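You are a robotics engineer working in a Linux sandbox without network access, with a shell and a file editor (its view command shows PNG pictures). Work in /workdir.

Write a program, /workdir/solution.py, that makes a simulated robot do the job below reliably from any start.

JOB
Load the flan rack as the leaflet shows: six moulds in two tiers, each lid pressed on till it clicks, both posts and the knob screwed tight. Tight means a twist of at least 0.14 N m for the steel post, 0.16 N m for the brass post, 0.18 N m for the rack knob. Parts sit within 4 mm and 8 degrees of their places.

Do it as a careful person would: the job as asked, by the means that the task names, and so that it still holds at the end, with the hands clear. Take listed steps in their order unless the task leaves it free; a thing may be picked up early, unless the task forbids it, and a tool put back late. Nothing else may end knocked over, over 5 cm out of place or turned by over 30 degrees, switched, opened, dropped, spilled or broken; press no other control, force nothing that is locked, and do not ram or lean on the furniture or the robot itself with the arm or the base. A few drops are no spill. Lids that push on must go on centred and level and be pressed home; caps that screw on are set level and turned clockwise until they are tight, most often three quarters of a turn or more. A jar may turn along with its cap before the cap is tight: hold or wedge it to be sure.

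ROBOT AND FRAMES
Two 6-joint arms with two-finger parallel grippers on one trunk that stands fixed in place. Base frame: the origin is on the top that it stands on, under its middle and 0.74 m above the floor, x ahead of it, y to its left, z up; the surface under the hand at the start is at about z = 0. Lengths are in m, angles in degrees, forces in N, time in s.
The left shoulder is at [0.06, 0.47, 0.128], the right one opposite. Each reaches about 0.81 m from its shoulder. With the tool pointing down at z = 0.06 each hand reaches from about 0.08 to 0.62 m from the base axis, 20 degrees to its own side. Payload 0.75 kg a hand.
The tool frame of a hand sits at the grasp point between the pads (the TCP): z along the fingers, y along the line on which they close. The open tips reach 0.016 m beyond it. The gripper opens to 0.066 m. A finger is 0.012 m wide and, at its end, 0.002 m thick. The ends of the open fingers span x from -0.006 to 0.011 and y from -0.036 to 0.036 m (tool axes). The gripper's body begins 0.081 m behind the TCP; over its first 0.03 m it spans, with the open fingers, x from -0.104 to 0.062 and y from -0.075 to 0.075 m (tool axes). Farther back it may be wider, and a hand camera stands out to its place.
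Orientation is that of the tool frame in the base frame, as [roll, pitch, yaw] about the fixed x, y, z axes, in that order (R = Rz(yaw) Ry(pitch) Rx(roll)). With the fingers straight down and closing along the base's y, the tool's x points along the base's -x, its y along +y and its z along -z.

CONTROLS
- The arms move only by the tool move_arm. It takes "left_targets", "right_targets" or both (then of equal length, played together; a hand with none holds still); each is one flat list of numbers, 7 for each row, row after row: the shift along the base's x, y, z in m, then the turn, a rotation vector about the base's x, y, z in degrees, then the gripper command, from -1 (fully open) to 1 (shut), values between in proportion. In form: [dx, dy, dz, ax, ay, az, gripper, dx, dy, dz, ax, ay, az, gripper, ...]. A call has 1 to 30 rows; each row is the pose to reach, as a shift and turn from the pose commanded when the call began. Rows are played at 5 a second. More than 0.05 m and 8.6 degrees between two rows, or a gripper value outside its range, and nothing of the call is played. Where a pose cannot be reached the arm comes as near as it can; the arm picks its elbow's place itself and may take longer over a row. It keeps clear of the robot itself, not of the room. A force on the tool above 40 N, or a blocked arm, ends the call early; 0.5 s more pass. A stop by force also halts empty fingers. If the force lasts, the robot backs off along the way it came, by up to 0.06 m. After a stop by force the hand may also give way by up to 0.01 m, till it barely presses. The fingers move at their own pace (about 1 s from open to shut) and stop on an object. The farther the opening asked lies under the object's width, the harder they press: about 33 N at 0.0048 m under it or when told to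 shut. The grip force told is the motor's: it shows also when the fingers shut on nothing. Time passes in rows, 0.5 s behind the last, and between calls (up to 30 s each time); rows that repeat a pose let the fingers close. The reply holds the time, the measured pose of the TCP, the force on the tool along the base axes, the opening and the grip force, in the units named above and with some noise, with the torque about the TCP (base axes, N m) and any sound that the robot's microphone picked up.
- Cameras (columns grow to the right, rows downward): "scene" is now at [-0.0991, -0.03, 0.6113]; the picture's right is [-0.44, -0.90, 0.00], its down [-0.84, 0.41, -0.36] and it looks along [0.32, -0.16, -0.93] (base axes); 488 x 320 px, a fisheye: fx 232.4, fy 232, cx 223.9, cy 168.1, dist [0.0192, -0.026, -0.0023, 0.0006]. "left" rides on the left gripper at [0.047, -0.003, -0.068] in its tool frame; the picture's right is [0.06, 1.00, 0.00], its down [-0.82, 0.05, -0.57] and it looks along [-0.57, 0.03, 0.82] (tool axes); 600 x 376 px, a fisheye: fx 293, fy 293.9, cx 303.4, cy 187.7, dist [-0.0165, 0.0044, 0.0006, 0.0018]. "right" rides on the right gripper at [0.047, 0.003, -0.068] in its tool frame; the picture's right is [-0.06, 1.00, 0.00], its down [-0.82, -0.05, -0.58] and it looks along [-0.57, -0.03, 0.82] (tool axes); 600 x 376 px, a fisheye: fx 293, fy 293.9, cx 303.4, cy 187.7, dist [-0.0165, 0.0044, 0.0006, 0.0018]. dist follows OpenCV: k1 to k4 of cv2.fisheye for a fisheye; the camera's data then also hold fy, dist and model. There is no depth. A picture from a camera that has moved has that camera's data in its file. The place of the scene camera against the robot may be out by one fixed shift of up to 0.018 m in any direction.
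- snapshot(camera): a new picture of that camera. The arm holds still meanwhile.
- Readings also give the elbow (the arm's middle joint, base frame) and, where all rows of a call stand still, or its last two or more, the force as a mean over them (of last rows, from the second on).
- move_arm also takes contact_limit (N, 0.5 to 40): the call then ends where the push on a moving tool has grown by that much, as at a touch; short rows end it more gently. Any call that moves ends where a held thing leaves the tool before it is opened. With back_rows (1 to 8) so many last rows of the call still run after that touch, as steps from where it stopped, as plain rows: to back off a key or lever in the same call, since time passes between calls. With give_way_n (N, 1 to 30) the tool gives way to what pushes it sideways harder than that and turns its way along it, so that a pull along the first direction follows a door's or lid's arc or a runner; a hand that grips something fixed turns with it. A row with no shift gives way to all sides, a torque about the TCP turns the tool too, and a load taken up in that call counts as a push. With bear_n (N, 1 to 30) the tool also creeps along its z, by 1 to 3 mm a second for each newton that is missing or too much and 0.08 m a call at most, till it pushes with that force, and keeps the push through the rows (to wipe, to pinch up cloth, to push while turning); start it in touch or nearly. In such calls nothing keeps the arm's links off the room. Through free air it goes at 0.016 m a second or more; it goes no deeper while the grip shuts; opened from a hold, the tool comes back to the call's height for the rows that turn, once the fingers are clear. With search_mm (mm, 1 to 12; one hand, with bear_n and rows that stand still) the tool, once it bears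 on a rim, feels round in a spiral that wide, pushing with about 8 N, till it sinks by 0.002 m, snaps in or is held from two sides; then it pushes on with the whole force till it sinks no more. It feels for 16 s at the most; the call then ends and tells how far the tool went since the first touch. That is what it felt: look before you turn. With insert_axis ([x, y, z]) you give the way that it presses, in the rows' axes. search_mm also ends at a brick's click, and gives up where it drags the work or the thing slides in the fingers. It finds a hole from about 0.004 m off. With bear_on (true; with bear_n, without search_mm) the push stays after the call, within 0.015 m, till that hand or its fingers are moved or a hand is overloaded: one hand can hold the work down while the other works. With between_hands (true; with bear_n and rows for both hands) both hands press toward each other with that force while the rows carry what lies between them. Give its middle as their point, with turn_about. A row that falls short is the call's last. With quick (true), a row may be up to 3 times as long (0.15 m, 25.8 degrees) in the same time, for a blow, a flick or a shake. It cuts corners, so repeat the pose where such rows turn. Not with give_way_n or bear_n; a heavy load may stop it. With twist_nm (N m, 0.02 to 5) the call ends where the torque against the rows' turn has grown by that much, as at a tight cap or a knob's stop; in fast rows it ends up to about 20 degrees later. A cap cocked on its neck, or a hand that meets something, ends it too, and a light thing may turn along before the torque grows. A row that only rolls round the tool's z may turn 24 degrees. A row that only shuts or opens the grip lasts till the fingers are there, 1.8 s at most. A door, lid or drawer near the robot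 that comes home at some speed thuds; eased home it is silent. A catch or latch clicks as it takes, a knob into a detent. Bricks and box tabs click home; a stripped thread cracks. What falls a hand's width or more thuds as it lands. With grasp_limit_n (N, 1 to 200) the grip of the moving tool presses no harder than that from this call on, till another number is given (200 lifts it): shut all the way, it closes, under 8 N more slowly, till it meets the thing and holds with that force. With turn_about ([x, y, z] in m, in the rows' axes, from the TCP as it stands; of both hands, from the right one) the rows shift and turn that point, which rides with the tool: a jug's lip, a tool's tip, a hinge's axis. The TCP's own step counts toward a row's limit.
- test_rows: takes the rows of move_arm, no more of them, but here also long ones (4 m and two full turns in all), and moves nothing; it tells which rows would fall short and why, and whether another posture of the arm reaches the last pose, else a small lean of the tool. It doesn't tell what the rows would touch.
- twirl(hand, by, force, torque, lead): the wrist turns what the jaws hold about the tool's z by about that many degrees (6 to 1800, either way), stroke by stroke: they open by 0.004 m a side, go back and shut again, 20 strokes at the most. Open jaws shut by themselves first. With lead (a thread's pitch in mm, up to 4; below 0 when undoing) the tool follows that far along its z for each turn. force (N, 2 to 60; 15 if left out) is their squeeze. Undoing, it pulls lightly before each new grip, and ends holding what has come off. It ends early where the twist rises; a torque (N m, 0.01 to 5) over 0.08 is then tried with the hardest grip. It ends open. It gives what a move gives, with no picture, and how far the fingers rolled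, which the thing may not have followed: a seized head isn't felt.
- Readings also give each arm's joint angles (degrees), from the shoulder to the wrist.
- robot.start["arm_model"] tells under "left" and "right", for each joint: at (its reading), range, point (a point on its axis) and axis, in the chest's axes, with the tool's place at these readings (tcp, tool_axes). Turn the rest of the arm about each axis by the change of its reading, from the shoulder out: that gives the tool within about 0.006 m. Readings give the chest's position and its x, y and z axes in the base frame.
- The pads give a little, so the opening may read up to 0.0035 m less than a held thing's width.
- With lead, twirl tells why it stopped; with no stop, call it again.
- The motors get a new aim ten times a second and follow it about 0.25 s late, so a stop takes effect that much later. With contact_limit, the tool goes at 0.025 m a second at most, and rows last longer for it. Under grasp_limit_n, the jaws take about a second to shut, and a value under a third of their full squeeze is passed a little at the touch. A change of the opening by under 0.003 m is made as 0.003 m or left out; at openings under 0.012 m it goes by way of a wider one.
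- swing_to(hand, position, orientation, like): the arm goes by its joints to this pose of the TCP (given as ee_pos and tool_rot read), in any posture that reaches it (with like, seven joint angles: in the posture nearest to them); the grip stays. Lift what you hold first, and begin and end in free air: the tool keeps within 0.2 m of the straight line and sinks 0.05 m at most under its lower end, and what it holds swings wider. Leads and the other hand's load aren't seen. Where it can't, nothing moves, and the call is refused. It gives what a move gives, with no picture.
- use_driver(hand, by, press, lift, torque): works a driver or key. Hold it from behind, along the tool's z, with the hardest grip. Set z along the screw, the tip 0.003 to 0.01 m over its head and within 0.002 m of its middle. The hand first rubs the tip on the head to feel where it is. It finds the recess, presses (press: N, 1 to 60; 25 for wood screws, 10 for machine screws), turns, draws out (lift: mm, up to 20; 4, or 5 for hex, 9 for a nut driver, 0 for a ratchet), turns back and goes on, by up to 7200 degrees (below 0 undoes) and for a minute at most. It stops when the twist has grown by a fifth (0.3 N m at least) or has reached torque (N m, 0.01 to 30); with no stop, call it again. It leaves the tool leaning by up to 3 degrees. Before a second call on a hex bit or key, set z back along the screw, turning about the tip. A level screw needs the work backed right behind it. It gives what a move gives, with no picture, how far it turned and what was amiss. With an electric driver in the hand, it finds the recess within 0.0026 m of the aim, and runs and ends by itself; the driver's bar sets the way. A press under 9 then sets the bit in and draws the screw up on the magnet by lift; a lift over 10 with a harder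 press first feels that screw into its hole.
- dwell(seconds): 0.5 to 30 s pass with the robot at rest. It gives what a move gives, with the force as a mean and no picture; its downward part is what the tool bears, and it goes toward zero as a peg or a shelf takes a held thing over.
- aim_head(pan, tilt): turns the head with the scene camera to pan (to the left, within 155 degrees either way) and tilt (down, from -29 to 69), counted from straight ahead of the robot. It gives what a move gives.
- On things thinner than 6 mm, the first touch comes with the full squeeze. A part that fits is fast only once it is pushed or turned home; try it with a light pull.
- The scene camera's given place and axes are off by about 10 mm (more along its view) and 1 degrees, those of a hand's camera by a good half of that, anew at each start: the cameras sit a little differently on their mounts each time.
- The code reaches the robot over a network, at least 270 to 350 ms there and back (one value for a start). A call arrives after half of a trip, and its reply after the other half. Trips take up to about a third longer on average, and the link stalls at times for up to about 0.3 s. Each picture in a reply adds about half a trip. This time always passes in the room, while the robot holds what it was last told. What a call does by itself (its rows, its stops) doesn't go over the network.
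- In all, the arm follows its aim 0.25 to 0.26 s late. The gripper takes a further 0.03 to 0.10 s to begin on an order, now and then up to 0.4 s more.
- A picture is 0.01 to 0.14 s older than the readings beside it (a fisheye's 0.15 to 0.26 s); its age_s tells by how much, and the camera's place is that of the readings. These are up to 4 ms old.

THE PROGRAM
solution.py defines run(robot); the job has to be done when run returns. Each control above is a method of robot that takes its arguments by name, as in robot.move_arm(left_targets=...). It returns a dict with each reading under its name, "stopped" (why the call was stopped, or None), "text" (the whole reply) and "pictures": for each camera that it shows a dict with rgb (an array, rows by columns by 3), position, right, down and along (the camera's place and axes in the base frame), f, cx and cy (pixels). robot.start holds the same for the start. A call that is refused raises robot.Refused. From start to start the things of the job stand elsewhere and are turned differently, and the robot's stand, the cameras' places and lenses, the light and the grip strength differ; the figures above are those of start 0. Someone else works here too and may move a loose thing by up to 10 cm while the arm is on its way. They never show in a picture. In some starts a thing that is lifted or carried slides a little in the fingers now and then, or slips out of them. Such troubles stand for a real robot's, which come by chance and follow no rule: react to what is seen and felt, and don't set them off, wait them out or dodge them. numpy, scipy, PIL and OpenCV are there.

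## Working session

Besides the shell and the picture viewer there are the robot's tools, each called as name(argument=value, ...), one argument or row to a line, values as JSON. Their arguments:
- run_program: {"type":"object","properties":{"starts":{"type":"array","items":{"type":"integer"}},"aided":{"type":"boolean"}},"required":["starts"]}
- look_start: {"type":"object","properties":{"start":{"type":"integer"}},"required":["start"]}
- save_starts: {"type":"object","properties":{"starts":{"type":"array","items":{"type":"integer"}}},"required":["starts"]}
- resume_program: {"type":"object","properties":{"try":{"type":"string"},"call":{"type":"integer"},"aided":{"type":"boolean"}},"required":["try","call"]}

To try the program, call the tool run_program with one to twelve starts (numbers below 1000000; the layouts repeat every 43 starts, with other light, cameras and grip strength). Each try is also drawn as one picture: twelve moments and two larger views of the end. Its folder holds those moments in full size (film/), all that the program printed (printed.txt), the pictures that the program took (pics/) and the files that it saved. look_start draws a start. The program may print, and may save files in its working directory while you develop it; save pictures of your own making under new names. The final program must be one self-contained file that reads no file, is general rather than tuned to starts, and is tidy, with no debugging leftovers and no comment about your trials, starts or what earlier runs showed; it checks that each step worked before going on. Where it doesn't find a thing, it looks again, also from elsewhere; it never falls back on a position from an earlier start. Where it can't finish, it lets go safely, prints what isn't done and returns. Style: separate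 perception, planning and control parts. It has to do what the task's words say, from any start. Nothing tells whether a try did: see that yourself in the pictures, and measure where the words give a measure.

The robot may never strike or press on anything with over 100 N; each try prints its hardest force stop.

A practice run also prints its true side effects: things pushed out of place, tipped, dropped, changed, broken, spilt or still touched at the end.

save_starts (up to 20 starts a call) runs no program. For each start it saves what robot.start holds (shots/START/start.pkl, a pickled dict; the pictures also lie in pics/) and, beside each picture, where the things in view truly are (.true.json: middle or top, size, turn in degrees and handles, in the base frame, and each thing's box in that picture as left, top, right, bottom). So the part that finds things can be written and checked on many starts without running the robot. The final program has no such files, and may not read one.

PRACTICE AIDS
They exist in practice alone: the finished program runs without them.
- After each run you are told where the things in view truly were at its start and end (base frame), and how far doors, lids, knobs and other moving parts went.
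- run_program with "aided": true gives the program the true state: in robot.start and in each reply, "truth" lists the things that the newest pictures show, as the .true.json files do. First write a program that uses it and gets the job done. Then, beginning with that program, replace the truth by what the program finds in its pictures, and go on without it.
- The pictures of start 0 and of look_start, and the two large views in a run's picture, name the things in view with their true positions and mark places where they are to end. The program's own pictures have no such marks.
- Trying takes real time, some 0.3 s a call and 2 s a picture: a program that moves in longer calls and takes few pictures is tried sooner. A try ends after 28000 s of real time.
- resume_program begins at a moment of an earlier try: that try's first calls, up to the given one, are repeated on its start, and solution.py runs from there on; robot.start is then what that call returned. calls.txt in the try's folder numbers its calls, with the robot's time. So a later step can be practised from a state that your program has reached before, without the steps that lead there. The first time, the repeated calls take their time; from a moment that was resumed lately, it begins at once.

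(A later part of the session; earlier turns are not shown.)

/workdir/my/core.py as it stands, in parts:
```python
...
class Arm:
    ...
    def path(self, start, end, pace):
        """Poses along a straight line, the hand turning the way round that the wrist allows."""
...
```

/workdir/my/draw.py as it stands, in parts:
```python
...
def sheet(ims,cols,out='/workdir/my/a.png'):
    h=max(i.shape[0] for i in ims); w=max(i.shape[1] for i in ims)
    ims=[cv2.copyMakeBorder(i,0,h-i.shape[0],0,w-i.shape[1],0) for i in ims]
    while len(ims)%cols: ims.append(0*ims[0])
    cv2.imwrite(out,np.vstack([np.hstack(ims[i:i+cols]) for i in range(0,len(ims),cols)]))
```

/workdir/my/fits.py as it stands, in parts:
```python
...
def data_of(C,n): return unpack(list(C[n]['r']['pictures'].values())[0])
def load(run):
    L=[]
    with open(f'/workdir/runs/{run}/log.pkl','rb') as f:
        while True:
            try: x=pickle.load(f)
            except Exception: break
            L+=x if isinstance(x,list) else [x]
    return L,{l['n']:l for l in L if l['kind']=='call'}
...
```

```bash
cd /workdir && cat src/e_arm.py dev/e3.py
```

```text
# ======================================================================================
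# Control: one arm
# ======================================================================================
FULL_GAP = 66 * MM


class Arm:
    """Moves one arm, allowing for its joints' friction and sag and for errors in its readings."""

    FRICTION = np.array([0.25, 0.64, 0.5, 0.08, 0.15, 0.4]) * DEG
    SAG = np.array([0, 2.3, 2.1, 0, 0, 0]) * DEG

    def __init__(self, robot, side):
        self.robot, self.side = robot, side
        self.kin = Kinematics(robot.start['arm_model'][side], np.array(robot.start['chest position']))
        self.offsets = np.zeros(6)
        self.read(robot.start)
        self.mount = inverse(self.tool) @ Picture(robot.start['pictures'][side]).pose
        self.grip = -1.0
        self.held = self.hold = None
        self.guess_aim()

    def read(self, reply):
        def value(name):
            return np.array(reply[self.side + '_' + name], float)
        seed = value('joint angles')[Kinematics.JOINTS] * DEG
        turn = Rotation.from_euler('xyz', value('tool_rot'), degrees=True).as_matrix()
        exact = self.kin.solve(pose(value('ee_pos'), turn), seed)
        self.q = seed if exact is None or np.abs(exact - seed).max() > 0.3 * DEG else exact
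        self.gap, self.force = float(value('finger_gap')), value('contact_force')
        return reply

    @property
    def tool(self):
        return self.kin.forward(self.q + self.offsets)

    def sag(self, q):
        return -self.kin.chain(q)[1][2] * self.SAG

    def lag(self):
        return self.aim + self.sag(self.q) - self.q

    def guess_aim(self):
        """After a call that moved the motors' aim by itself, take it to lie where the arm rests."""
        self.aim, self.bias, self.aim_known = self.q - self.sag(self.q), np.zeros(6), False

    def fix_aim(self):
        """In free air, give the motors a known aim again."""
        if not self.aim_known:
            self.aim = self.q - self.sag(self.q)
            target = self.kin.forward(self.aim)
            angles = Rotation.from_matrix(target[:3, :3]).as_euler('xyz', degrees=True)
            self.read(self.robot.swing_to(hand=self.side, position=target[:3, 3].tolist(),
                                          orientation=angles.tolist(),
                                          like=np.insert(self.aim / DEG, 2, 0).tolist()))
            self.bias, self.aim_known = np.zeros(6), True

    def azimuth(self, point):
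        return np.arctan2(point[1] - self.kin.shoulder[1], point[0] - self.kin.shoulder[0])

    def roll(self, tool):
        """How far the camera looks away from the direction in which the arm reaches."""
        return wrap(tool_yaw(tool) - self.azimuth(tool[:3, 3]))

    def posture(self, tool, seed=None):
        """The joint readings for this pose, or None if it is out of reach."""
        if seed is None:
            way = np.sign(self.kin.axes[0, 2])
            seed = np.array([way * self.azimuth(tool[:3, 3]), 10 * DEG, 80 * DEG, 0, 85 * DEG,
                             -way * self.roll(tool)])
        q = self.kin.solve(tool, seed + self.offsets)
        if q is None:
            return None
        q = q - self.offsets
        inside = np.all((q > self.kin.low + 3 * DEG) & (q < self.kin.high - 3 * DEG))
        return q if inside and q[2] > 22 * DEG else None

    def play(self, aims, **options):
        start = self.kin.forward(self.aim)
        steps = [step_between(start, self.kin.forward(aim)) for aim in aims]
        rows = np.array([[*step[:3], *step[3:] / DEG, self.grip] for step in steps])
        reply = self.read(self.robot.move_arm(**{self.side + '_targets': rows.ravel().tolist()}, **options))
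        self.aim = aims[-1]
        self.bias = np.clip(self.bias, self.lag() - self.FRICTION, self.lag() + self.FRICTION)
        if reply['stopped'] or 'out of reach' in reply['text']:
            self.guess_aim()
        return reply

    def track(self, postures, share=1.0, slack=0.02 * DEG):
        """Lead each joint through the postures, its aim running ahead by what friction takes."""
        lead, last, aims = self.lag() - self.bias, self.q, []
        for q in postures:
            moves = np.abs(q - last) > slack
            lead = np.where(moves, lead + share * (np.sign(q - last) * self.FRICTION - lead), lead)
            last = np.where(moves, q, last)
            aims.append(last - self.sag(last) + self.bias + lead)
        start, before = self.q, ([self.q] + postures)[-2]
        reply = self.play(aims)
        if reply['stopped']:
            raise Trouble('the %s arm was stopped: %s' % (self.side, reply['stopped']))
        return start, before

    def path(self, start, end, pace):
        """Poses along a straight line, the hand turning the way round that the wrist allows."""
        turn = self.roll(end) - self.roll(start) + wrap(self.azimuth(end[:3, 3]) - self.azimuth(start[:3, 3]))
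        shift = end[:3, 3] - start[:3, 3]
        rest = rotvec(rot(-turn * UP) @ end[:3, :3] @ start[:3, :3].T)
        count = int(np.ceil(max(np.linalg.norm(shift) / pace,
                                np.hypot(turn, np.linalg.norm(rest)) / (6.5 * DEG), 1e-3)))
        parts = np.arange(1, count + 1) / count
        if count > 1:
            parts = np.r_[parts[:-1], 1 - 0.4 / count, 1 - 0.1 / count, 1]
        return [pose(start[:3, 3] + part * shift,
                     rot(part * turn * UP) @ rot(part * rest) @ start[:3, :3]) for part in parts]

    def move(self, *targets, pace=30 * MM):
        postures = [self.q]
        for start, end in zip((self.tool,) + targets, targets):
            for tool in self.path(start, end, pace):
                postures.append(self.posture(tool, postures[-1]))
                if postures[-1] is None:
                    raise Trouble('the %s arm cannot reach there' % self.side)
        for first in range(1, len(postures), 29):
            stretch = postures[first:first + 29]
            start, _ = self.track(stretch + stretch[-1:])
            last_step = stretch[-1] - ([start] * 4 + stretch)[-4]
            sure = (np.abs(last_step) > 0.25 * DEG) & (np.abs(self.q - start) > 0.15 * DEG)
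            self.bias = np.where(sure, self.lag() - np.sign(last_step) * self.FRICTION, self.bias)

    def settle(self, target, tolerance=0.8 * MM, tries=4):
        """Nudge the joints till the tool is over the target; gives what is left."""
        for _ in range(tries):
            miss = step_between(self.tool, target)
            if np.hypot(*miss[:2]) < tolerance and abs(miss[2]) < 2 * tolerance:
                break
            self.track([self.posture(target, self.q)] * 2, share=0.7, slack=0.05 * DEG)
        return step_between(self.tool, target)

    def set_gap(self, gap, squeeze=None):
        self.grip = float(np.clip(1 - 2 * gap / FULL_GAP, -1, 1))
        return self.play([self.aim] * 2, **({'grasp_limit_n': squeeze} if squeeze else {}))

    def look(self):
        picture = Picture(self.robot.snapshot(camera=self.side)['pictures'][self.side])
        picture.pose = self.tool @ self.mount
        hide_fingers(picture, self.tool, self.gap)
        return picture

RESUME = None
def say(*a): print('#%d'%REC.n, *[np.round(x,2) if isinstance(x,(float,np.floating)) else x for x in a])
def grasp_pose(part, kind, yaw, lean=0.0):
    R = tool_rotation(yaw, lean)
    return pose(apply(part, kind.tips * UP) - R @ TIP, R)

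def calibrate(arm, thing, top):
    centre = thing.position.copy(); az = arm.azimuth(centre); obs = []; yaw = None
    rim = thing.kind._replace(edges=lambda eye: thing.kind.edges(eye)[:1])
    for i, (dy, lean, z) in enumerate(((0, 8, .14), (70, 0, .13), (-70, 0, .13), (0, -10, .12), (0, 20, .13))):
        y = az + dy * DEG
        arm.move(pose(centre + z * UP - .02 * heading(y), tool_rotation(y, lean * DEG)))
        p = arm.look()
        if i == 0:
            p.hidden[:] = 0
            F = locate_fingers(p, arm.tool, arm.gap); arm.mount = inverse(F.pose) @ p.pose
            p.pose = arm.tool @ arm.mount; hide_fingers(p, arm.tool, arm.gap)
        g = best_frame(p, rim, shifted_frames(upright(centre), span(.12, .003), span(.12, .003), [0])) if i == 0 else upright(centre)
        if i == 0: centre = g[:3, 3].copy()
        f = locate(p, rim, g, sigmas(.02, .01, 5 * DEG, 1e-6), reaches=(20, 12, 6, 3))
        y = ring_yaw(p, f.pose, top); yaw = y if yaw is None else yaw; y = yaw + wrap(y - yaw, 120 * DEG)
        f = locate(p, thing.kind, f.pose @ upright([0, 0, 0], y), sigmas(.02, .01, 5 * DEG, 5 * DEG))
        obs.append((arm.q.copy(), inverse(f.pose) @ p.pose)); say('cal', i, f.support)
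    m0 = arm.mount
    def res(x):
        M = nudged(m0, x[6:12]); B = upright(centre + x[12:15], yaw + x[15])
        return np.concatenate([step_between(arm.kin.forward(q + x[:6]) @ M, B @ rel) / sigmas(.3 * MM, .3 * MM, .1 * DEG, .1 * DEG) for q, rel in obs] + [x / np.r_[np.array([.6, .6, .6, 2, 2, 2]) * DEG, [.2 * MM] * 3, [.15 * DEG, .4 * DEG, .15 * DEG], .03, .03, .001, 1]])
    x = least_squares(res, np.zeros(16)).x
    arm.offsets = x[:6]; arm.mount = nudged(m0, x[6:12])
    say('offsets', (x[:6] / DEG).round(2), 'rms', np.sqrt(np.mean(res(x) ** 2)))
    thing.pose = upright(centre + x[12:15], yaw + x[15])

def travel(arm, T, z=.16):
    up = lambda P: raised(P, max(0, z - P[2, 3]))
    arm.move(*([up(arm.tool)] if arm.tool[2, 3] < z - .003 else []), up(T), *([T] if T[2, 3] < z - .001 else []))

def see_loose(arm, thing, half):
    p = arm.look()
    st = .001 if half < .03 else .002
    g = best_frame(p, thing.kind, shifted_frames(thing.pose, span(half, st), span(half, st), [0]))
    f = locate(p, thing.kind, g, sigmas(.003, .002, .4 * DEG, 1e-6 if thing.kind is not SHELF else 3 * DEG))
    say(' see', thing.kind.name, f.support, (f.pose[:3, 3] - thing.position) / MM)
    thing.pose = upright(f.pose[:3, 3], yaw_of(f.pose))

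def see_held(arm, p=None, tag=''):
    p = p or arm.look(); k = arm.held.kind
    g = arm.tool @ arm.hold
    g2 = best_frame(p, k, shifted_frames(g, span(.004, .001), span(.004, .001), span(.004, .001)))
    f = locate(p, k, g2, sigmas(.003, .003, 3 * DEG, 1e-6 if k is not SHELF else 3 * DEG))
    new = inverse(arm.tool) @ f.pose; d = step_between(arm.hold, new)
    say(' held', tag, k.name, f.support, 'change', d[:3] / MM, d[3:] / DEG, 'at', new[:3, 3] / MM, 'tilt', tilt_of(f.pose) / DEG, 'sd', f.spread[:3] / MM, f.spread[3:5] / DEG, 'gap', arm.gap / MM)
    arm.hold = new
    return p

def pick(arm, thing, yaw, lean=0., z=.16):
    k = thing.kind; over = k.solids[-1][2] - k.tips
    G = lambda h: raised(grasp_pose(thing.pose, k, yaw, lean), h)
    arm.grip = -1.
    travel(arm, G(over + .04), z); see_loose(arm, thing, .025)
    arm.grip = 1 - min(k.width + .024, .066) / .033
    arm.move(G(over + .008)); see_loose(arm, thing, .004)
    arm.move(G(over + .002), pace=.01); e = arm.settle(G(over + .002))
    arm.move(G(0), pace=.01); e = arm.settle(G(0), 1.2 * MM, 2)
    hold = inverse(arm.tool) @ thing.pose
    r = arm.set_gap(0, k.squeeze); arm.set_gap(0)
    say(' grasp', k.name, 'miss', e[:3] / MM, 'gap', arm.gap / MM, r[arm.side + '_grip_force'], 'moved', step_between(G(0), arm.tool)[:3] / MM)
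    hold[:3, 3] -= apply(hold, k.tips * UP)[1] * np.array([0, 1, 0])
    arm.held, arm.hold = thing, hold
    arm.move(raised(arm.tool, .03), pace=.012); see_held(arm, tag='lift')

def carry_pose(arm, part, yaw):
    T = part @ inverse(arm.hold)
    return part @ upright([0, 0, 0], wrap(yaw - tool_yaw(T))) @ inverse(arm.hold)

def let_go(arm, rise):
    k = arm.held.kind; arm.held.pose = arm.tool @ arm.hold; arm.held = None
    arm.set_gap(min(k.width + .016, .066))
    arm.move(raised(arm.tool, rise), pace=.012); arm.fix_aim()

def stage(arm, spot, yaw, z=.16):
    T = carry_pose(arm, upright(spot), yaw)
    travel(arm, raised(T, .015), z); see_held(arm, tag='stage'); T = carry_pose(arm, upright(spot), yaw)
    arm.move(raised(T, .004), pace=.006); f0 = arm.force
    arm.move(raised(T, -.003), pace=.002); say(' down', step_between(T, arm.tool)[:3] / MM, arm.force - f0)
    th = arm.held; let_go(arm, th.kind.solids[-1][2] - th.kind.tips + .015); th.pose = upright(spot); see_loose(arm, th, .005)

def see_plate(arm, plate, rack, p):
    bl = [s for t in rack if t is not plate and t.position[2] > plate.position[2] for s in t.solids()]
    if arm.held: bl += Thing(arm.held.kind, arm.tool @ arm.hold).solids()
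    f = locate(p, plate.kind, plate.pose, sigmas(.004, .003, .5 * DEG, 2 * DEG), bl, reaches=(8, 4, 3, 2, 2))
    d = step_between(plate.pose, f.pose)
    say(' plate', f.support, d[:3] / MM, d[3:] / DEG, 'sd', f.spread[:3] / MM)
    M = f.pose @ inverse(plate.pose)
    for t in rack: t.pose = M @ t.pose

def hover(arm, plate, rack, rel, yaw, h, z=.16):
    travel(arm, raised(carry_pose(arm, plate.pose @ rel, yaw), h), z)
    p = see_held(arm, tag='hover'); see_plate(arm, plate, rack, p)
    return carry_pose(arm, plate.pose @ rel, yaw)

def tangent_yaw(arm, plate, rel):
    at = (plate.pose @ rel)[:3, 3]; az = arm.azimuth(at); d = at - plate.position
    return az + wrap(np.arctan2(d[1], d[0]) - az, np.pi)

def run(robot):
    tr = lambda n, k: [Thing(k, upright([*t['centre'][:2], t['foot_top_z'][0]])) for t in robot.start['truth'] if t['name'] == n]
    L, R = Arm(robot, 'left'), Arm(robot, 'right')
    base, shelf, steel = tr('flan rack base', BASE)[0], tr('rack shelf', SHELF)[0], tr('steel post', STEEL)[0]
    moulds = sorted(tr('flan mould', MOULD), key=lambda t: t.position[0]); lids = sorted(tr('mould lid', LID), key=lambda t: t.position[0])
    L.fix_aim(); R.fix_aim()
    calibrate(L, shelf, SHEET); calibrate(R, base, BASE_TOP)
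    rack = [base]; spot = np.array([.15, .03, 0]); parkL = pose([.22, .3, .17], tool_rotation(-.8)); parkR = pose([.28, -.3, .17], tool_rotation(.6))
    travel(R, parkR)
    for k in range(3):
        m = moulds[k]
        pick(L, m, L.azimuth(m.position)); stage(L, spot, -60 * DEG); travel(L, parkL)
        pick(R, m, 60 * DEG)
        rel = pose(ring_centres(BASE_TOP)[k]); yaw = tangent_yaw(R, base, rel)
        T = hover(R, base, rack, rel, yaw, .025)
        R.move(raised(T, .011), pace=.006); e = R.settle(raised(T, .011)); f0 = R.force
        R.move(raised(T, -.002), pace=.003); say(' in ring', e[:3] / MM, step_between(T, R.tool)[:3] / MM, R.force - f0)
        see_held(R, tag='down'); let_go(R, .045); m.pose = base.pose @ rel; rack.append(m)
        p = R.look(); see_plate(R, base, rack, p)
        f = locate(p, MOULD, m.pose, sigmas(.002, .002, 1 * DEG, 1e-6)); say(' mould at', f.support, (inverse(m.pose) @ f.pose)[:3, 3] / MM, tilt_of(f.pose) / DEG)
        m.pose = m.pose @ pose((inverse(m.pose) @ f.pose)[:3, 3] * [1, 1, 0])
        travel(R, parkR)
    for k in range(3):
        l = lids[k]; pick(R, l, R.azimuth(l.position) if l.position[0] > .2 else 0.)
        rel = inverse(base.pose) @ moulds[k].pose @ pose(LID_SEAT * UP); yaw = tangent_yaw(R, base, rel)
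        T = hover(R, base, rack, rel, yaw, .025)
        R.move(raised(T, .007), pace=.006); e = R.settle(raised(T, .007)); say(' over', e[:3] / MM); f0 = R.force
        def tell(tag, r): say('  ', tag, step_between(T, R.tool)[:3] / MM, step_between(T, R.tool)[3:] / DEG, 'F', R.force - f0, 'gap', R.gap / MM)
        R.move(raised(T, .001), pace=.002); tell('touch', None)
        if k == 0:
            a0 = R.aim
            for d in range(3, 40, 3):
                r = R.play([R.kin.solve(raised(R.kin.forward(a0), -d * MM), a0)] * 2); tell(d, r)
                if 'click' in r['text'] or r['stopped'] or R.force[2] - f0[2] > 30: break
            see_held(R, tag='pressed'); R.play([a0] * 2); tell('eased', None)
        else:
            for n in (6, 12, 20, 28):
                r = R.play([R.aim] * 8, bear_n=n, insert_axis=[0, 0, -1]); R.guess_aim(); tell(n, r)
                if 'click' in r['text'] or r['stopped']: break
            see_held(R, tag='pressed')
        let_go(R, .04); l.pose = base.pose @ rel; rack.append(l)
        p = R.look(); see_plate(R, base, rack, p)
        f = locate(p, LID, l.pose, sigmas(.002, .003, 2 * DEG, 1e-6)); say(' lid at', f.support, (inverse(l.pose) @ f.pose)[:3, 3] / MM, tilt_of(f.pose) / DEG)
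    travel(R, parkR)
    pick(L, steel, L.azimuth(steel.position), z=.18); stage(L, spot, -60 * DEG, z=.18); travel(L, parkL)
    pick(R, steel, 60 * DEG, z=.18)
    rel = pose(BASE_TOP * UP); yaw = R.azimuth(base.position)
    T = hover(R, base, rack, rel, yaw, .03, z=.18)
    R.move(raised(T, .018), pace=.006); e = R.settle(raised(T, .018)); say(' over', e[:3] / MM); f0 = R.force
    p = see_held(R, tag='over'); see_plate(R, base, rack, p)
    for h in (.013, .009, .005):
        R.move(raised(T, h), pace=.002); tell(h, None)
    see_held(R, tag='on stud')
```

```bash
cd /workdir && sed -n '/^def run/,$p' dev/e4.py | head -120; echo ------; cat dev/e5.py; echo -----; cat dev/harness.py my/build.sh my/fits.py my/draw.py
```

```text
def run(robot):
    tr = lambda n, k: [Thing(k, upright([*t['centre'][:2], t['foot_top_z'][0]])) for t in robot.start['truth'] if t['name'] == n]
    L, R = Arm(robot, 'left'), Arm(robot, 'right')
    base, shelf, steel = tr('flan rack base', BASE)[0], tr('rack shelf', SHELF)[0], tr('steel post', STEEL)[0]
    moulds = sorted(tr('flan mould', MOULD), key=lambda t: t.position[0]); lids = sorted(tr('mould lid', LID), key=lambda t: t.position[0])
    L.fix_aim(); R.fix_aim()
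    calibrate(L, shelf, SHEET); calibrate(R, base, BASE_TOP)
    rack = [base]; spot = np.array([.15, .03, 0]); parkL = pose([.22, .3, .17], tool_rotation(-.8)); parkR = pose([.28, -.3, .17], tool_rotation(.6))
    travel(R, parkR)
    for k in range(3):
        m = moulds[k]
        pick(L, m, L.azimuth(m.position)); stage(L, spot, -60 * DEG); travel(L, parkL)
        pick(R, m, 60 * DEG)
        rel = pose(ring_centres(BASE_TOP)[k]); yaw = tangent_yaw(R, base, rel)
        T = hover(R, base, rack, rel, yaw, .025)
        R.move(raised(T, .011), pace=.006); e = R.settle(raised(T, .011)); f0 = R.force
        R.move(raised(T, -.002), pace=.003); say(' in ring', e[:3] / MM, step_between(T, R.tool)[:3] / MM, R.force - f0)
        see_held(R, tag='down'); let_go(R, .045); m.pose = base.pose @ rel; rack.append(m)
        p = R.look(); see_plate(R, base, rack, p)
        f = locate(p, MOULD, m.pose, sigmas(.002, .002, 1 * DEG, 1e-6)); say(' mould at', f.support, (inverse(m.pose) @ f.pose)[:3, 3] / MM, tilt_of(f.pose) / DEG)
        m.pose = m.pose @ pose((inverse(m.pose) @ f.pose)[:3, 3] * [1, 1, 0])
        travel(R, parkR)
    for k in range(3):
        l = lids[k]; pick(R, l, R.azimuth(l.position) if l.position[0] > .2 else 0.)
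        rel = inverse(base.pose) @ moulds[k].pose @ pose(LID_SEAT * UP); yaw = tangent_yaw(R, base, rel)
        T = hover(R, base, rack, rel, yaw, .025)
        R.move(raised(T, .007), pace=.006); e = R.settle(raised(T, .007)); say(' over', e[:3] / MM); f0 = R.force
        def tell(tag, r): say('  ', tag, step_between(T, R.tool)[:3] / MM, step_between(T, R.tool)[3:] / DEG, 'F', R.force - f0, 'gap', R.gap / MM)
        R.move(raised(T, .001), pace=.002); tell('touch', None)
        if k == 0:
            a0 = R.aim
            for d in range(3, 40, 3):
                r = R.play([R.kin.solve(raised(R.kin.forward(a0), -d * MM), a0)] * 2); tell(d, r)
                if 'click' in r['text'] or r['stopped'] or R.force[2] - f0[2] > 30: break
            see_held(R, tag='pressed'); R.play([a0] * 2); tell('eased', None)
        else:
            for n in (6, 12, 20, 28):
                r = R.play([R.aim] * 8, bear_n=n, insert_axis=[0, 0, -1]); R.guess_aim(); tell(n, r)
                if 'click' in r['text'] or r['stopped']: break
            see_held(R, tag='pressed')
        let_go(R, .04); l.pose = base.pose @ rel; rack.append(l)
        p = R.look(); see_plate(R, base, rack, p)
        f = locate(p, LID, l.pose, sigmas(.002, .003, 2 * DEG, 1e-6)); say(' lid at', f.support, (inverse(l.pose) @ f.pose)[:3, 3] / MM, tilt_of(f.pose) / DEG)
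    travel(R, parkR)
    pick(L, steel, L.azimuth(steel.position), z=.18); stage(L, spot, -60 * DEG, z=.18); travel(L, parkL)
    pick(R, steel, 60 * DEG, z=.18)
    rel = pose(BASE_TOP * UP); yaw = R.azimuth(base.position)
    T = hover(R, base, rack, rel, yaw, .03, z=.18)
    R.move(raised(T, .018), pace=.006); e = R.settle(raised(T, .018)); say(' over', e[:3] / MM); f0 = R.force
    p = see_held(R, tag='over'); see_plate(R, base, rack, p)
    for h in (.013, .009, .005):
        R.move(raised(T, h), pace=.002); tell(h, None)
    see_held(R, tag='on stud')
    def truth(name):
        r = [l for l in LOG if l['kind'] == 'call' and l['name'] == 'snapshot'][-1]['r']
        print('      truth', [(t['centre'], t['yaw'], t['tilt']) for t in r.get('truth', []) if t['name'] == name])
    def tell(tag, A=R): say('  ', tag, step_between(T, A.tool)[:3] / MM, step_between(T, A.tool)[3:] / DEG, 'F', A.force - f0, 'M', np.array(LOG[-1]['r'][A.side + '_wrist_torque']).tolist() if LOG[-1]['kind'] == 'call' else '', 'gap', A.gap / MM)
    def roll(A, angle, step=20 * DEG, hold=0, **kw):
        n = int(np.ceil(abs(angle) / step - 1e-6)); axis = A.kin.forward(A.aim)[:3, 2]
        rows = [[0, 0, 0, *(axis * angle * min(k, n) / n / DEG), A.grip] for k in range(1, n + 1 + hold)]
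        r = A.read(robot.move_arm(right_targets=np.array(rows).ravel().tolist(), **kw)); A.aim = A.aim + np.array([0, 0, 0, 0, 0, angle])
        if r['stopped']: A.guess_aim()
        return r
    def screw(name):
        high = 0; sq = 15
        for i in range(10):
            M = []
            while R.aim[5] < 125 * DEG and high < 4:
                r = roll(R, 40 * DEG, hold=0); M.append((round(r['right_wrist_torque'][2], 2), round((R.aim[5] - R.q[5]) / DEG, 1)))
                if i > 0 and abs(r['right_wrist_torque'][2]) > .27: high += 1
            print('  ', M); tell('stroke')
            R.look(); truth(name); truth('flan rack base'); truth('rack shelf')
            R.set_gap(.028)
            if high >= 4:
                if sq == 30: break
                sq = 30; high = 2
            roll(R, -150 * DEG - R.aim[5]); R.set_gap(0, sq); tell('regrip')
    screw('steel post')
    R.held = None; steel.pose = base.pose @ rel; rack.append(steel)
    R.set_gap(.04); R.move(raised(R.tool, .06), pace=.012); R.fix_aim(); R.grip = -1.
    R.move(pose(base.position + .17 * UP, tool_rotation(yaw))); p = R.look(); see_plate(R, base, rack, p); truth('steel post')
    f = locate(p, STEEL, steel.pose, sigmas(.002, .004, 1 * DEG, 1e-6)); say(' post at', f.support, (inverse(steel.pose) @ f.pose)[:3, 3] / MM, tilt_of(f.pose) / DEG)
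    az = R.azimuth(base.position) - 25 * DEG
    R.move(pose(base.position + .19 * UP - .15 * heading(az), tool_rotation(az, 30 * DEG)))
    R.look()
    # pre-visit
    lean = 22 * DEG; az = L.azimuth(base.position)
    baseL = Thing(BASE, base.pose.copy()); rackL = [baseL] + [Thing(t.kind, t.pose.copy()) for t in rack[1:]]
    L.grip = -1.; travel(L, pose(base.position + .135 * UP - .01 * heading(az), tool_rotation(az, lean)), .15)
    p = L.look(); see_plate(L, baseL, rackL, p)
    f = locate(p, STEEL, best_frame(p, STEEL, shifted_frames(rackL[-1].pose, span(.005, .001), span(.005, .001), [0])), sigmas(.002, .002, .3 * DEG, 1e-6)); say(' post at', f.support, (f.pose[:3, 3] - rackL[-1].position) / MM, tilt_of(f.pose) / DEG)
    seat = upright(apply(f.pose, STEEL_BODY * UP), yaw_of(baseL.pose))
    a2 = L.azimuth(shelf.position); y = a2 + wrap(yaw_of(shelf.pose) + az - yaw_of(seat) - a2, 120 * DEG)
    shelf.kind = SHELF._replace(tips=6 * MM); globals()['SHELF'] = shelf.kind
    travel(L, pose(shelf.position + .15 * UP, tool_rotation(y, lean)), .15); see_loose(L, shelf, .1)
    pick(L, shelf, y, lean, z=.12)
    def shelf_pose():
        T = seat @ inverse(L.hold); return seat @ upright([0, 0, 0], round(wrap(az - tool_yaw(T)) / (120 * DEG)) * 120 * DEG) @ inverse(L.hold)
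    T = shelf_pose(); travel(L, raised(T, .04), .14); see_held(L, tag='hover'); T = shelf_pose()
    L.move(raised(T, .028), pace=.006); e = L.settle(raised(T, .028)); say(' over', e[:3] / MM); f0 = L.force
    R.look(); truth('rack shelf')
    for h in (.022, .016, .008, -.002):
        L.move(raised(T, h), pace=.002); tell(h / MM, L)
        if step_between(T, L.tool)[2] > h + .003:
            L.play([L.aim] * 3, bear_n=8, insert_axis=[0, 0, -1], search_mm=5); L.guess_aim(); tell('search', L); break
    see_held(L, tag='down'); R.look(); truth('rack shelf')
    let_go(L, .045); L.look(); truth('rack shelf'); travel(L, parkL, .17)
    shelf.pose = base.pose @ pose((BASE_TOP + STEEL_BODY) * UP); rack.append(shelf)
    R.move(pose(base.position + .2 * UP - .03 * heading(yaw), tool_rotation(yaw, 8 * DEG))); p = R.look(); see_plate(R, shelf, [shelf], p)
    c = tr('rack cover', COVER)[0]; brass = Thing(BRASS, upright(c.position + [-.094, .118, 0]))
    pick(R, brass, R.azimuth(brass.position), z=.18)
    rel = pose(HUB_TOP * UP); T = hover(R, shelf, [shelf], rel, yaw, .022, z=.18)
    R.move(raised(T, .014), pace=.006); e = R.settle(raised(T, .014)); say(' over', e[:3] / MM); f0 = R.force
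    for h in (.009, .005, .002):
        R.move(raised(T, h), pace=.002); tell(h / MM)
    see_held(R, tag='on stud')
    screw('steel post')
    R.held = None; R.set_gap(.04); R.move(raised(R.tool, .055), pace=.012); R.fix_aim(); R.look(); truth('rack shelf')
------

RESUME = None
def say(*a): print('#%d'%REC.n, *[np.round(x,2) if isinstance(x,(float,np.floating)) else x for x in a])
def grasp_pose(part, kind, yaw, lean=0.0):
    R = tool_rotation(yaw, lean)
    return pose(apply(part, kind.tips * UP) - R @ TIP, R)

def calibrate(arm, thing, top):
    centre = thing.position.copy(); az = arm.azimuth(centre); obs = []; yaw = None
    rim = thing.kind._replace(edges=lambda eye: thing.kind.edges(eye)[:1])
    for i, (dy, lean, z) in enumerate(((0, 8, .14), (70, 0, .13), (-70, 0, .13), (0, -10, .12), (0, 20, .13))):
        y = az + dy * DEG
        arm.move(pose(centre + z * UP - .02 * heading(y), tool_rotation(y, lean * DEG)))
        p = arm.look()
        if i == 0:
            p.hidden[:] = 0
            F = locate_fingers(p, arm.tool, arm.gap); arm.mount = inverse(F.pose) @ p.pose
            p.pose = arm.tool @ arm.mount; hide_fingers(p, arm.tool, arm.gap)
        g = best_frame(p, rim, shifted_frames(upright(centre), span(.12, .003), span(.12, .003), [0])) if i == 0 else upright(centre)
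        if i == 0: centre = g[:3, 3].copy()
        f = locate(p, rim, g, sigmas(.02, .01, 5 * DEG, 1e-6), reaches=(20, 12, 6, 3))
        y = ring_yaw(p, f.pose, top); yaw = y if yaw is None else yaw; y = yaw + wrap(y - yaw, 120 * DEG)
        f = locate(p, thing.kind, f.pose @ upright([0, 0, 0], y), sigmas(.02, .01, 5 * DEG, 5 * DEG))
        obs.append((arm.q.copy(), inverse(f.pose) @ p.pose)); say('cal', i, f.support)
    m0 = arm.mount
    def res(x):
        M = nudged(m0, x[6:12]); B = upright(centre + x[12:15], yaw + x[15])
        return np.concatenate([step_between(arm.kin.forward(q + x[:6]) @ M, B @ rel) / sigmas(.3 * MM, .3 * MM, .1 * DEG, .1 * DEG) for q, rel in obs] + [x / np.r_[np.array([.6, .6, .6, 2, 2, 2]) * DEG, [.2 * MM] * 3, [.15 * DEG, .4 * DEG, .15 * DEG], .03, .03, .001, 1]])
    x = least_squares(res, np.zeros(16)).x
    arm.offsets = x[:6]; arm.mount = nudged(m0, x[6:12])
    say('offsets', (x[:6] / DEG).round(2), 'rms', np.sqrt(np.mean(res(x) ** 2)))
    thing.pose = upright(centre + x[12:15], yaw + x[15])


def run(robot):
    tr = lambda n, k: [Thing(k, upright([*t['centre'][:2], t['foot_top_z'][0]])) for t in robot.start['truth'] if t['name'] == n]
    L, R = Arm(robot, 'left'), Arm(robot, 'right')
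    L.fix_aim(); R.fix_aim()
    park = {L: pose([.2, .36, .26], tool_rotation(-.6)), R: pose([.2, -.36, .26], tool_rotation(.6))}
    for A in (L, R): A.move(park[A])
    robot.aim_head(pan=0, tilt=62); robot.snapshot(camera='scene')
    truth = robot.truth
    tr = lambda n, k: [Thing(k, upright([*t['centre'][:2], t['foot_top_z'][0]])) for t in truth if t['name'] == n]
    base, shelf = tr('flan rack base', BASE)[0], tr('rack shelf', SHELF)[0]
    for A, plate, top, ys in ((L, shelf, SHEET, (.28, .12)), (R, base, BASE_TOP, (-.38, -.16))):
        shots = []
        for x, y, lean in ((.08, ys[0], 0), (.2, ys[0], 0), (.32, ys[0], 0), (.42, ys[0], 8), (.38, ys[1], 12), (.28, ys[1], 5), (.18, ys[1], 0)):
            A.move(pose([x, y, .25], tool_rotation(0, lean * DEG)), pace=.04); A.look(); shots.append((robot.n, A.q.copy()))
        A.move(pose(plate.position + .2 * UP, tool_rotation(A.azimuth(plate.position))))
        try: calibrate(A, plate, top)
        except Trouble as e: print(e)
        note('survey', side=A.side, shots=[(n, A.kin.forward(q + A.offsets), A.mount, A.kin.forward(q)) for n, q in shots], plate=plate.pose)
        A.move(raised(A.tool, .05), park[A])
    robot.snapshot(camera='scene')
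-----


# ---- dev harness ----
import pickle, traceback, os, time, re
LOGF = None
def _pack(r):
    if not r.get('pictures'): return r
    return dict(r, pictures={k: dict(p, rgb=cv2.imencode('.png', np.ascontiguousarray(p['rgb']))[1]) for k, p in r['pictures'].items()})
def _unpack(r):
    if not r.get('pictures'): return r
    return dict(r, pictures={k: dict(p, rgb=cv2.imdecode(p['rgb'], 1) if p['rgb'].ndim < 3 else p['rgb']) for k, p in r['pictures'].items()})
def _load(path):
    out = []
    with open(path, 'rb') as f:
        while True:
            try: x = pickle.load(f)
            except Exception: return out
            out += x if isinstance(x, list) else [x]
def note(kind, **kw):
    if 'r' in kw: kw['r'] = _pack(kw['r'])
    if LOGF: pickle.dump(dict(kind=kind, **kw), LOGF); LOGF.flush()
_PLAIN = re.compile(r"^(t|(left|right)_[a-z_ ]+|chest \w+|head pan, tilt|(left|right) joints allow.*?):")
class Recorder:
    def __init__(s, robot, past=(), start=None):
        s.robot, s.past, s.n = robot, list(past), 0
        s.start = start or robot.start
        s.Refused = getattr(robot, 'Refused', Exception)
        note('start', r=s.start)
    def __getattr__(s, name):
        def call(**kw):
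            s.n += 1
            if s.past:
                l = s.past.pop(0)
                assert l['name'] == name, ('replay differs', s.n, l['name'], name)
                r = _unpack(l['r'])
            else:
                r = getattr(s.robot, name)(**kw)
                ex = [l for l in r['text'].split('\n') if l.strip() and not _PLAIN.match(l)] if name != 'snapshot' else []
                if ex or r.get('stopped'): print('   #%d %s: %s %s' % (s.n, name, r.get('stopped') or '', ' | '.join(ex)[:400]))
            note('call', name=name, kw=kw, r=r, n=s.n); s.last = r
            if r.get('truth'): s.truth = r['truth']
            return r
        return call
_locate = locate
def locate(picture, of_kind, guess, sigma, blockers=(), **kw):
    f = _locate(picture, of_kind, guess, sigma, blockers, **kw)
    note('fit', n=REC.n, name=of_kind.name, guess=guess, fit=tuple(f), cam=picture.pose.copy(), shot=getattr(picture, 'shot', None), hand=getattr(picture, 'hand', None), sigma=sigma, blockers=list(blockers))
    return f
_look = Arm.look
def _l(self):
    p = _look(self); p.shot = REC.n; p.hand = (self.side, self.tool, self.gap); return p
Arm.look = _l
np.set_printoptions(precision=1, suppress=True, linewidth=200, sign=' ')
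_job = run
def run(robot):
    global REC, LOGF
    cv2.setNumThreads(1)
    LOGF = open('log.pkl', 'wb')
    past, start = (), None
    if RESUME:
        L = _load('/workdir/runs/%s/log.pkl' % RESUME[0])
        past, start = [l for l in L if l['kind'] == 'call'][:RESUME[1]], _unpack(L[0]['r'])
    REC = Recorder(robot, past, start)
    try: _job(REC)
    except Exception: print(traceback.format_exc()[-1500:])
    finally: LOGF.close()
cd /workdir; cat src/[a-e]_*.py "$@" dev/harness.py > solution.py; cat src/[a-e]_*.py > my/core.py; python -c "import ast;ast.parse(open('solution.py').read())"
import sys,pickle; sys.path.insert(0,'/workdir/my')
from draw import *
KINDS={k.name:k for k in (BASE,SHELF,COVER,MOULD,LID,STEEL,BRASS,KNOB)}
def unpack(p): return dict(p,rgb=cv2.imdecode(p['rgb'],1) if p['rgb'].ndim<3 else p['rgb'])
def data_of(C,n): return unpack(list(C[n]['r']['pictures'].values())[0])
def load(run):
    L=[]
    with open(f'/workdir/runs/{run}/log.pkl','rb') as f:
        while True:
            try: x=pickle.load(f)
            except Exception: break
            L+=x if isinstance(x,list) else [x]
    return L,{l['n']:l for l in L if l['kind']=='call'}
def pic_of(C,l):
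    p=Picture(data_of(C,l['shot'])); p.pose=l['cam']
    if l['hand']: hide_fingers(p,l['hand'][1],l['hand'][2])
    return p
def full(p,fits,label,zoom=1.3):
    im=cv2.resize(np.ascontiguousarray(p.rgb[...,::-1]*(1-.3*(p.hidden>0)[...,None]*np.array([1,1,0],np.float32))),None,fx=zoom,fy=zoom,interpolation=cv2.INTER_CUBIC).clip(0,255)
    im=(255*(im/255)**.8).astype(np.uint8)
    for l,col in zip(fits,[(255,255,0),(255,0,255),(0,255,0),(0,255,255)]*9):
        T=l['fit'][0]; eye=p.pose[:3,3]
        for e in KINDS[l['name']].edges(apply(inverse(T),eye)):
            if len(e.points):
                P=apply(T,e.points); P=P[~behind(eye,P,l['blockers'])]
                for u in (p.project(P)+.5)*zoom-.5: cv2.circle(im,tuple(u.round().astype(int).clip(-9999,9999).tolist()),1,col,-1)
    cv2.putText(im,label+' '+' '.join('%.2f'%l['fit'][1] for l in fits),(4,16),0,.55,(0,255,255),2)
    return im
if __name__=='__main__':
    L,C=load(sys.argv[1]); ims=[]
    for n in map(int,sys.argv[2].split(',')):
        F=[l for l in L if l['kind']=='fit' and l['shot']==n]
        if F: ims.append(full(pic_of(C,F[0]),F,str(n),float(sys.argv[4]) if len(sys.argv)>4 else 1.1))
        else: ims.append(full(Picture(data_of(C,n)),[],str(n),float(sys.argv[4]) if len(sys.argv)>4 else 1.1))
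    sheet(ims,int(sys.argv[3]) if len(sys.argv)>3 else 3)
from core import *
def overlay(p,items,half=70,zoom=4,label='',at=None):
    k,T=items[0]
    ctr=p.project(T[:3,3]+T[:3,2]*k.solids[-1][2]*.6).round().astype(int) if at is None else np.array(at)
    w=half
    rgb=p.rgb*(1-.35*(p.hidden>0)[...,None]*np.array([0,1,1],np.float32))
    im=cv2.resize(cv2.getRectSubPix(rgb[...,::-1].astype(np.float32).copy(),(2*w+1,2*w+1),tuple(map(float,ctr))),None,fx=zoom,fy=zoom,interpolation=cv2.INTER_CUBIC).clip(0,255)
    im=(255*(im/255)**.75).astype(np.uint8)
    for (k,T),col in zip(items,[(255,255,0),(255,0,255),(0,255,0),(0,255,255)]*5):
        for e in k.edges(apply(inverse(T),p.pose[:3,3])):
            if len(e.points):
                for u in (p.project(apply(T,e.points))-ctr+w+.5)*zoom-.5: cv2.circle(im,tuple(u.round().astype(int).tolist()),1,col,-1)
    cv2.putText(im,label,(4,16),0,.5,(0,255,255),2)
    return im
def sheet(ims,cols,out='/workdir/my/a.png'):
    h=max(i.shape[0] for i in ims); w=max(i.shape[1] for i in ims)
    ims=[cv2.copyMakeBorder(i,0,h-i.shape[0],0,w-i.shape[1],0) for i in ims]
    while len(ims)%cols: ims.append(0*ims[0])
    cv2.imwrite(out,np.vstack([np.hstack(ims[i:i+cols]) for i in range(0,len(ims),cols)]))
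```

View /workdir/start0/pics/000_scene.png

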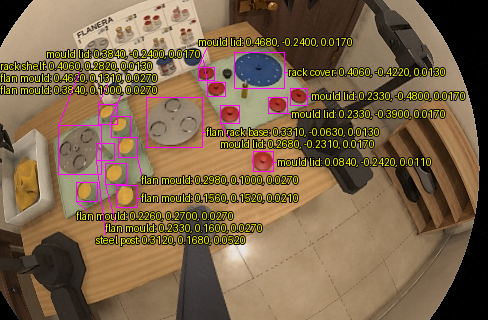

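```bash
cd /workdir && cat > my/sv.py <<'EOF'
import sys; sys.path.insert(0,'/workdir/my')
from fits import *
L,C=load(sys.argv[1])
ims=[]
for s in [l for l in L if l['kind']=='survey']:
    for n,tool,mount,raw in s['shots']:
        ims.append(cv2.resize(np.ascontiguousarray(data_of(C,n)['rgb'][::-1,::-1,::-1]),None,fx=.8,fy=.8,interpolation=cv2.INTER_AREA))
sc=[n for n,l in C.items() if l['name']=='snapshot' and l['kw']['camera']=='scene']
for n in sc: ims.append(np.ascontiguousarray(data_of(C,n)['rgb'][:300,:480,::-1]))
sheet(ims,4)
EOF
python my/sv.py 009_start7
```

```text
(no output)
```

View /workdir/my/a.png

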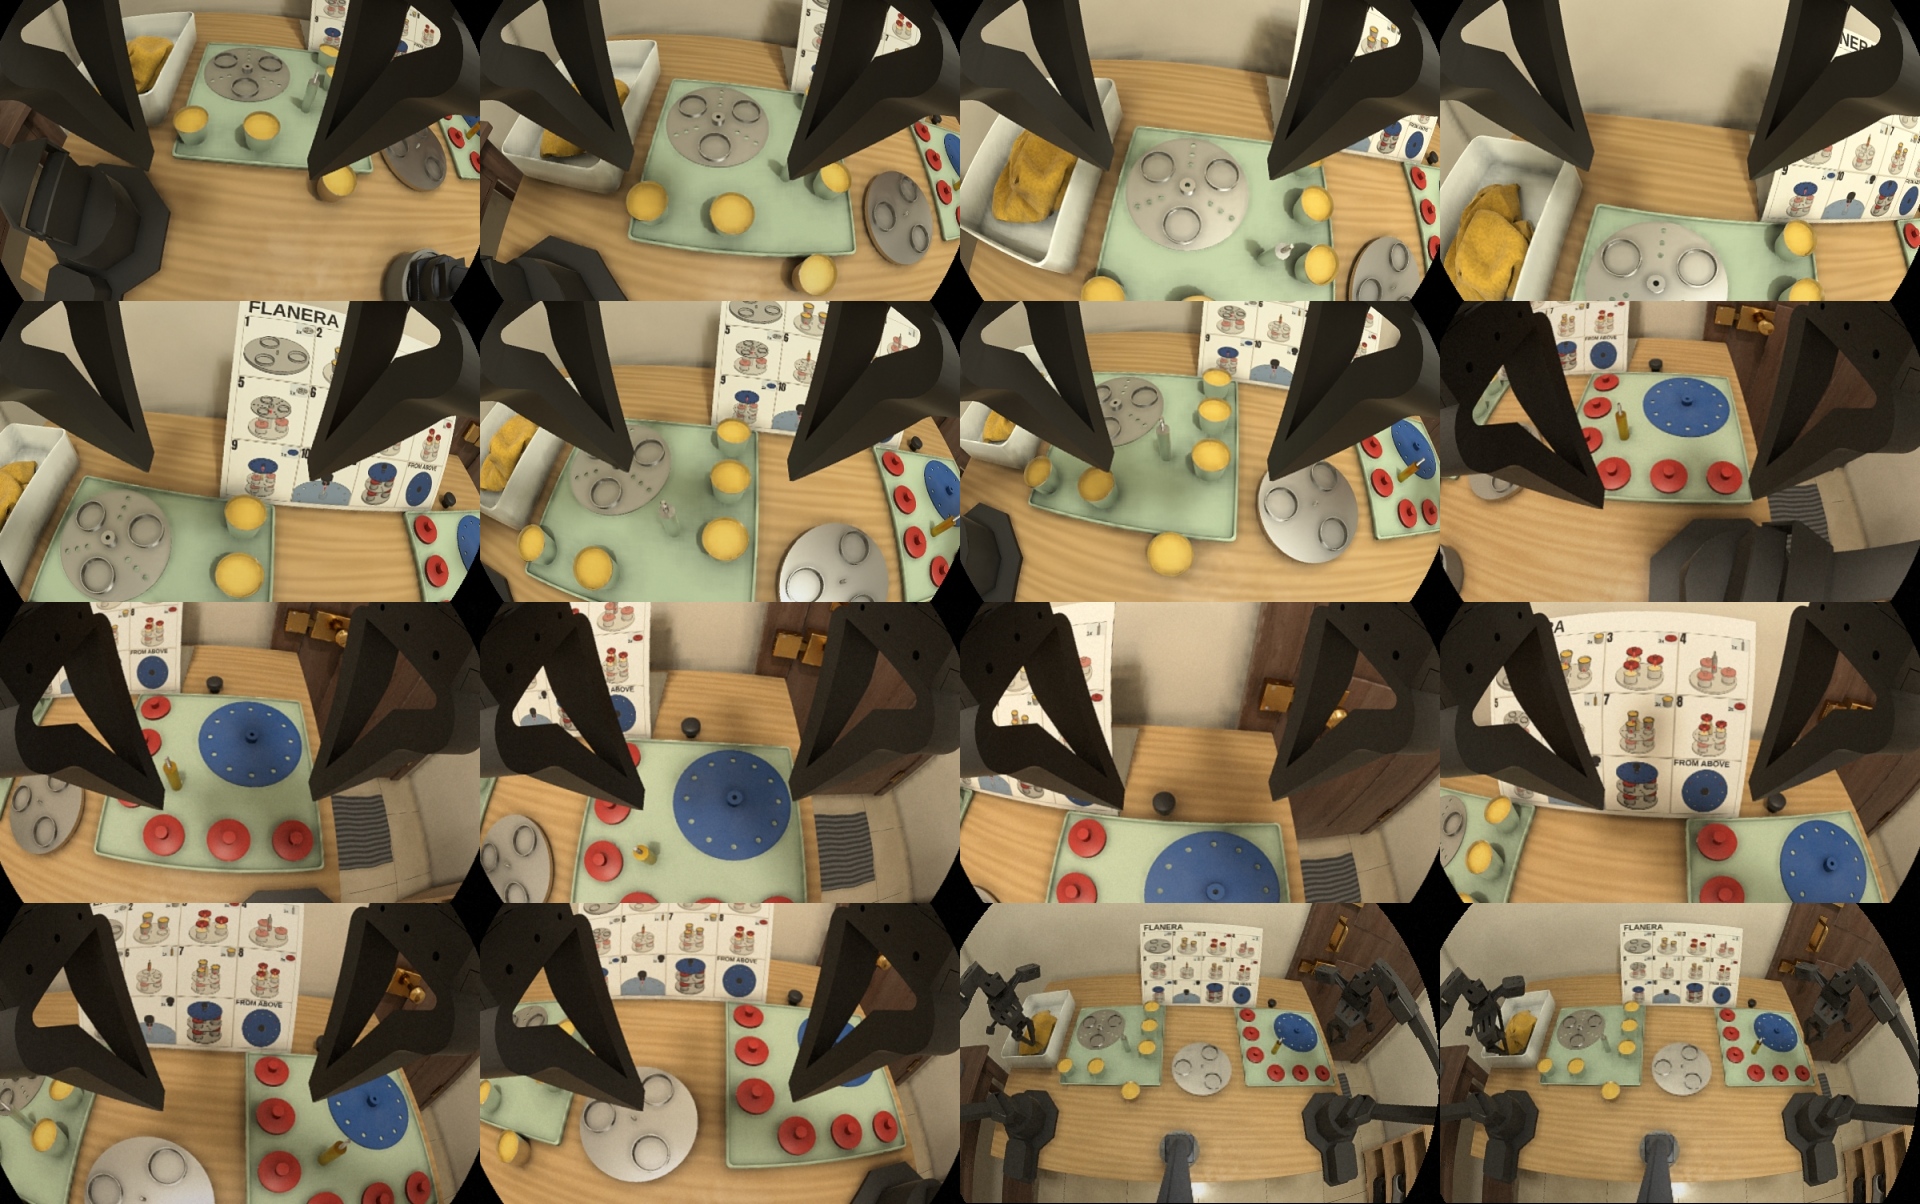

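```bash
cd /workdir && cat > my/tr.py <<'EOF'
import sys; sys.path.insert(0,'/workdir/my')
from fits import *
import glob,json,collections
np.set_printoptions(precision=3,suppress=True,linewidth=200)
names=collections.defaultdict(list)
for s in (0,2,3,4,5,7,9,11,12,14,16,18):
    L,C=load('009_start%d'%s); seen={}
    for l in C.values():
        for t in l['r'].get('truth',[]) or []:
            seen[(t['name'],tuple(np.round(t['centre'],2)))]=t
    for (n,c),t in seen.items(): names[n].append((s,t))
for n,v in names.items():
    if n in('flan mould','mould lid'): continue
    print(n,len(v),{k:x for k,x in v[0][1].items() if k not in('name','box','boxes')})
    print('   ',[(s,*np.round(t['centre'][:2],3).tolist(),round(t.get('yaw',0))) for s,t in v])
EOF
python my/tr.py
```

```text
flan rack base 12 {'centre': [0.331, -0.063, 0.013], 'size': [0.18, 0.18, 0.026], 'yaw': -170.0, 'tilt': 0, 'foot_top_z': [0.0, 0.026]}
    [(0, 0.331, -0.063, -170), (2, 0.293, -0.055, 89), (3, 0.379, -0.065, 3), (4, 0.322, -0.122, -99), (5, 0.273, -0.067, -92), (7, 0.248, -0.065, -178), (9, 0.227, -0.129, -97), (11, 0.295, -0.072, 179), (12, 0.257, -0.118, 82), (14, 0.374, -0.065, 90), (16, 0.324, -0.065, -87), (18, 0.269, -0.071, -88)]
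rack shelf 12 {'centre': [0.406, 0.282, 0.013], 'size': [0.18, 0.18, 0.014], 'yaw': -90.0, 'tilt': 0, 'foot_top_z': [0.006, 0.02]}
    [(0, 0.406, 0.282, -90), (2, 0.406, 0.282, -90), (3, 0.406, 0.282, -90), (4, 0.406, 0.232, -90), (5, 0.378, 0.287, -88), (7, 0.406, 0.282, -90), (9, 0.406, 0.232, -90), (11, 0.406, 0.282, -90), (12, 0.406, 0.232, -90), (14, 0.38, 0.284, -90), (16, 0.406, 0.282, -90), (18, 0.406, 0.282, -90)]
rack cover 12 {'centre': [0.406, -0.422, 0.013], 'size': [0.18, 0.18, 0.014], 'yaw': -90.0, 'tilt': 0, 'foot_top_z': [0.006, 0.02]}
    [(0, 0.406, -0.422, -90), (2, 0.406, -0.422, -90), (3, 0.406, -0.422, -90), (4, 0.406, -0.472, -90), (5, 0.406, -0.422, -90), (7, 0.406, -0.422, -90), (9, 0.406, -0.472, -90), (11, 0.406, -0.422, -90), (12, 0.406, -0.472, -90), (14, 0.406, -0.422, -90), (16, 0.39, -0.429, 177), (18, 0.406, -0.422, -90)]
steel post 12 {'centre': [0.312, 0.168, 0.052], 'size': [0.019, 0.019, 0.092], 'yaw': -90.0, 'tilt': 0, 'foot_top_z': [0.006, 0.098]}
    [(0, 0.312, 0.168, -90), (2, 0.312, 0.168, -90), (3, 0.312, 0.168, -90), (4, 0.312, 0.118, -90), (5, 0.312, 0.168, -90), (7, 0.312, 0.168, -90), (9, 0.312, 0.118, -90), (11, 0.312, 0.168, -90), (12, 0.312, 0.118, -90), (14, 0.312, 0.168, -90), (16, 0.312, 0.168, -90), (18, 0.312, 0.168, -90)]
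```

```bash
cd /workdir && ls runs/009_start7 runs/009_start7/film | head -40; ls shots/0 shots/0/pics; python - <<'EOF'
import json,glob,collections
c=collections.Counter()
for f in glob.glob('/workdir/shots/*/pics/*.true.json')+glob.glob('/workdir/shots/*/*.true.json'):
    d=json.load(open(f))
    for t in (d if isinstance(d,list) else d.get('things',[])): c[t['name']]+=1
print(c)
EOF
```

```text
runs/009_start7:
calls.txt
film
film.png
log.pkl
pics
printed.txt
solution.py

runs/009_start7/film:
00_0s.png
01_11s.png
02_16s.png
03_27s.png
04_40s.png
05_47s.png
06_61s.png
07_67s.png
08_78s.png
09_95s.png
10_102s.png
11_108s.png
shots/0:
pics
start.pkl

shots/0/pics:
000_left.json
000_left.png
000_left.true.json
000_right.json
000_right.png
000_right.true.json
000_scene.json
000_scene.png
000_scene.true.json
Counter({'flan mould': 360, 'mould lid': 360, 'flan rack base': 60, 'rack shelf': 60, 'rack cover': 60, 'steel post': 60})
```

```bash
cd /workdir && cat > my/sc.py <<'EOF'
import sys; sys.path.insert(0,'/workdir/my')
from fits import *
ims=[]
for s in (0,2,3,4,5,7,9,11,12,14,16,18):
    L,C=load('009_start%d'%s)
    n=[n for n,l in C.items() if l['name']=='snapshot' and l['kw']['camera']=='scene'][0]
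    im=cv2.resize(np.ascontiguousarray(data_of(C,n)['rgb'][0:260,30:430,::-1]),None,fx=1.25,fy=1.25,interpolation=cv2.INTER_CUBIC)
    cv2.putText(im,str(s),(4,20),0,.7,(0,0,255),2); ims.append(im)
sheet(ims,4)
EOF
python my/sc.py
```

```text
(no output)
```

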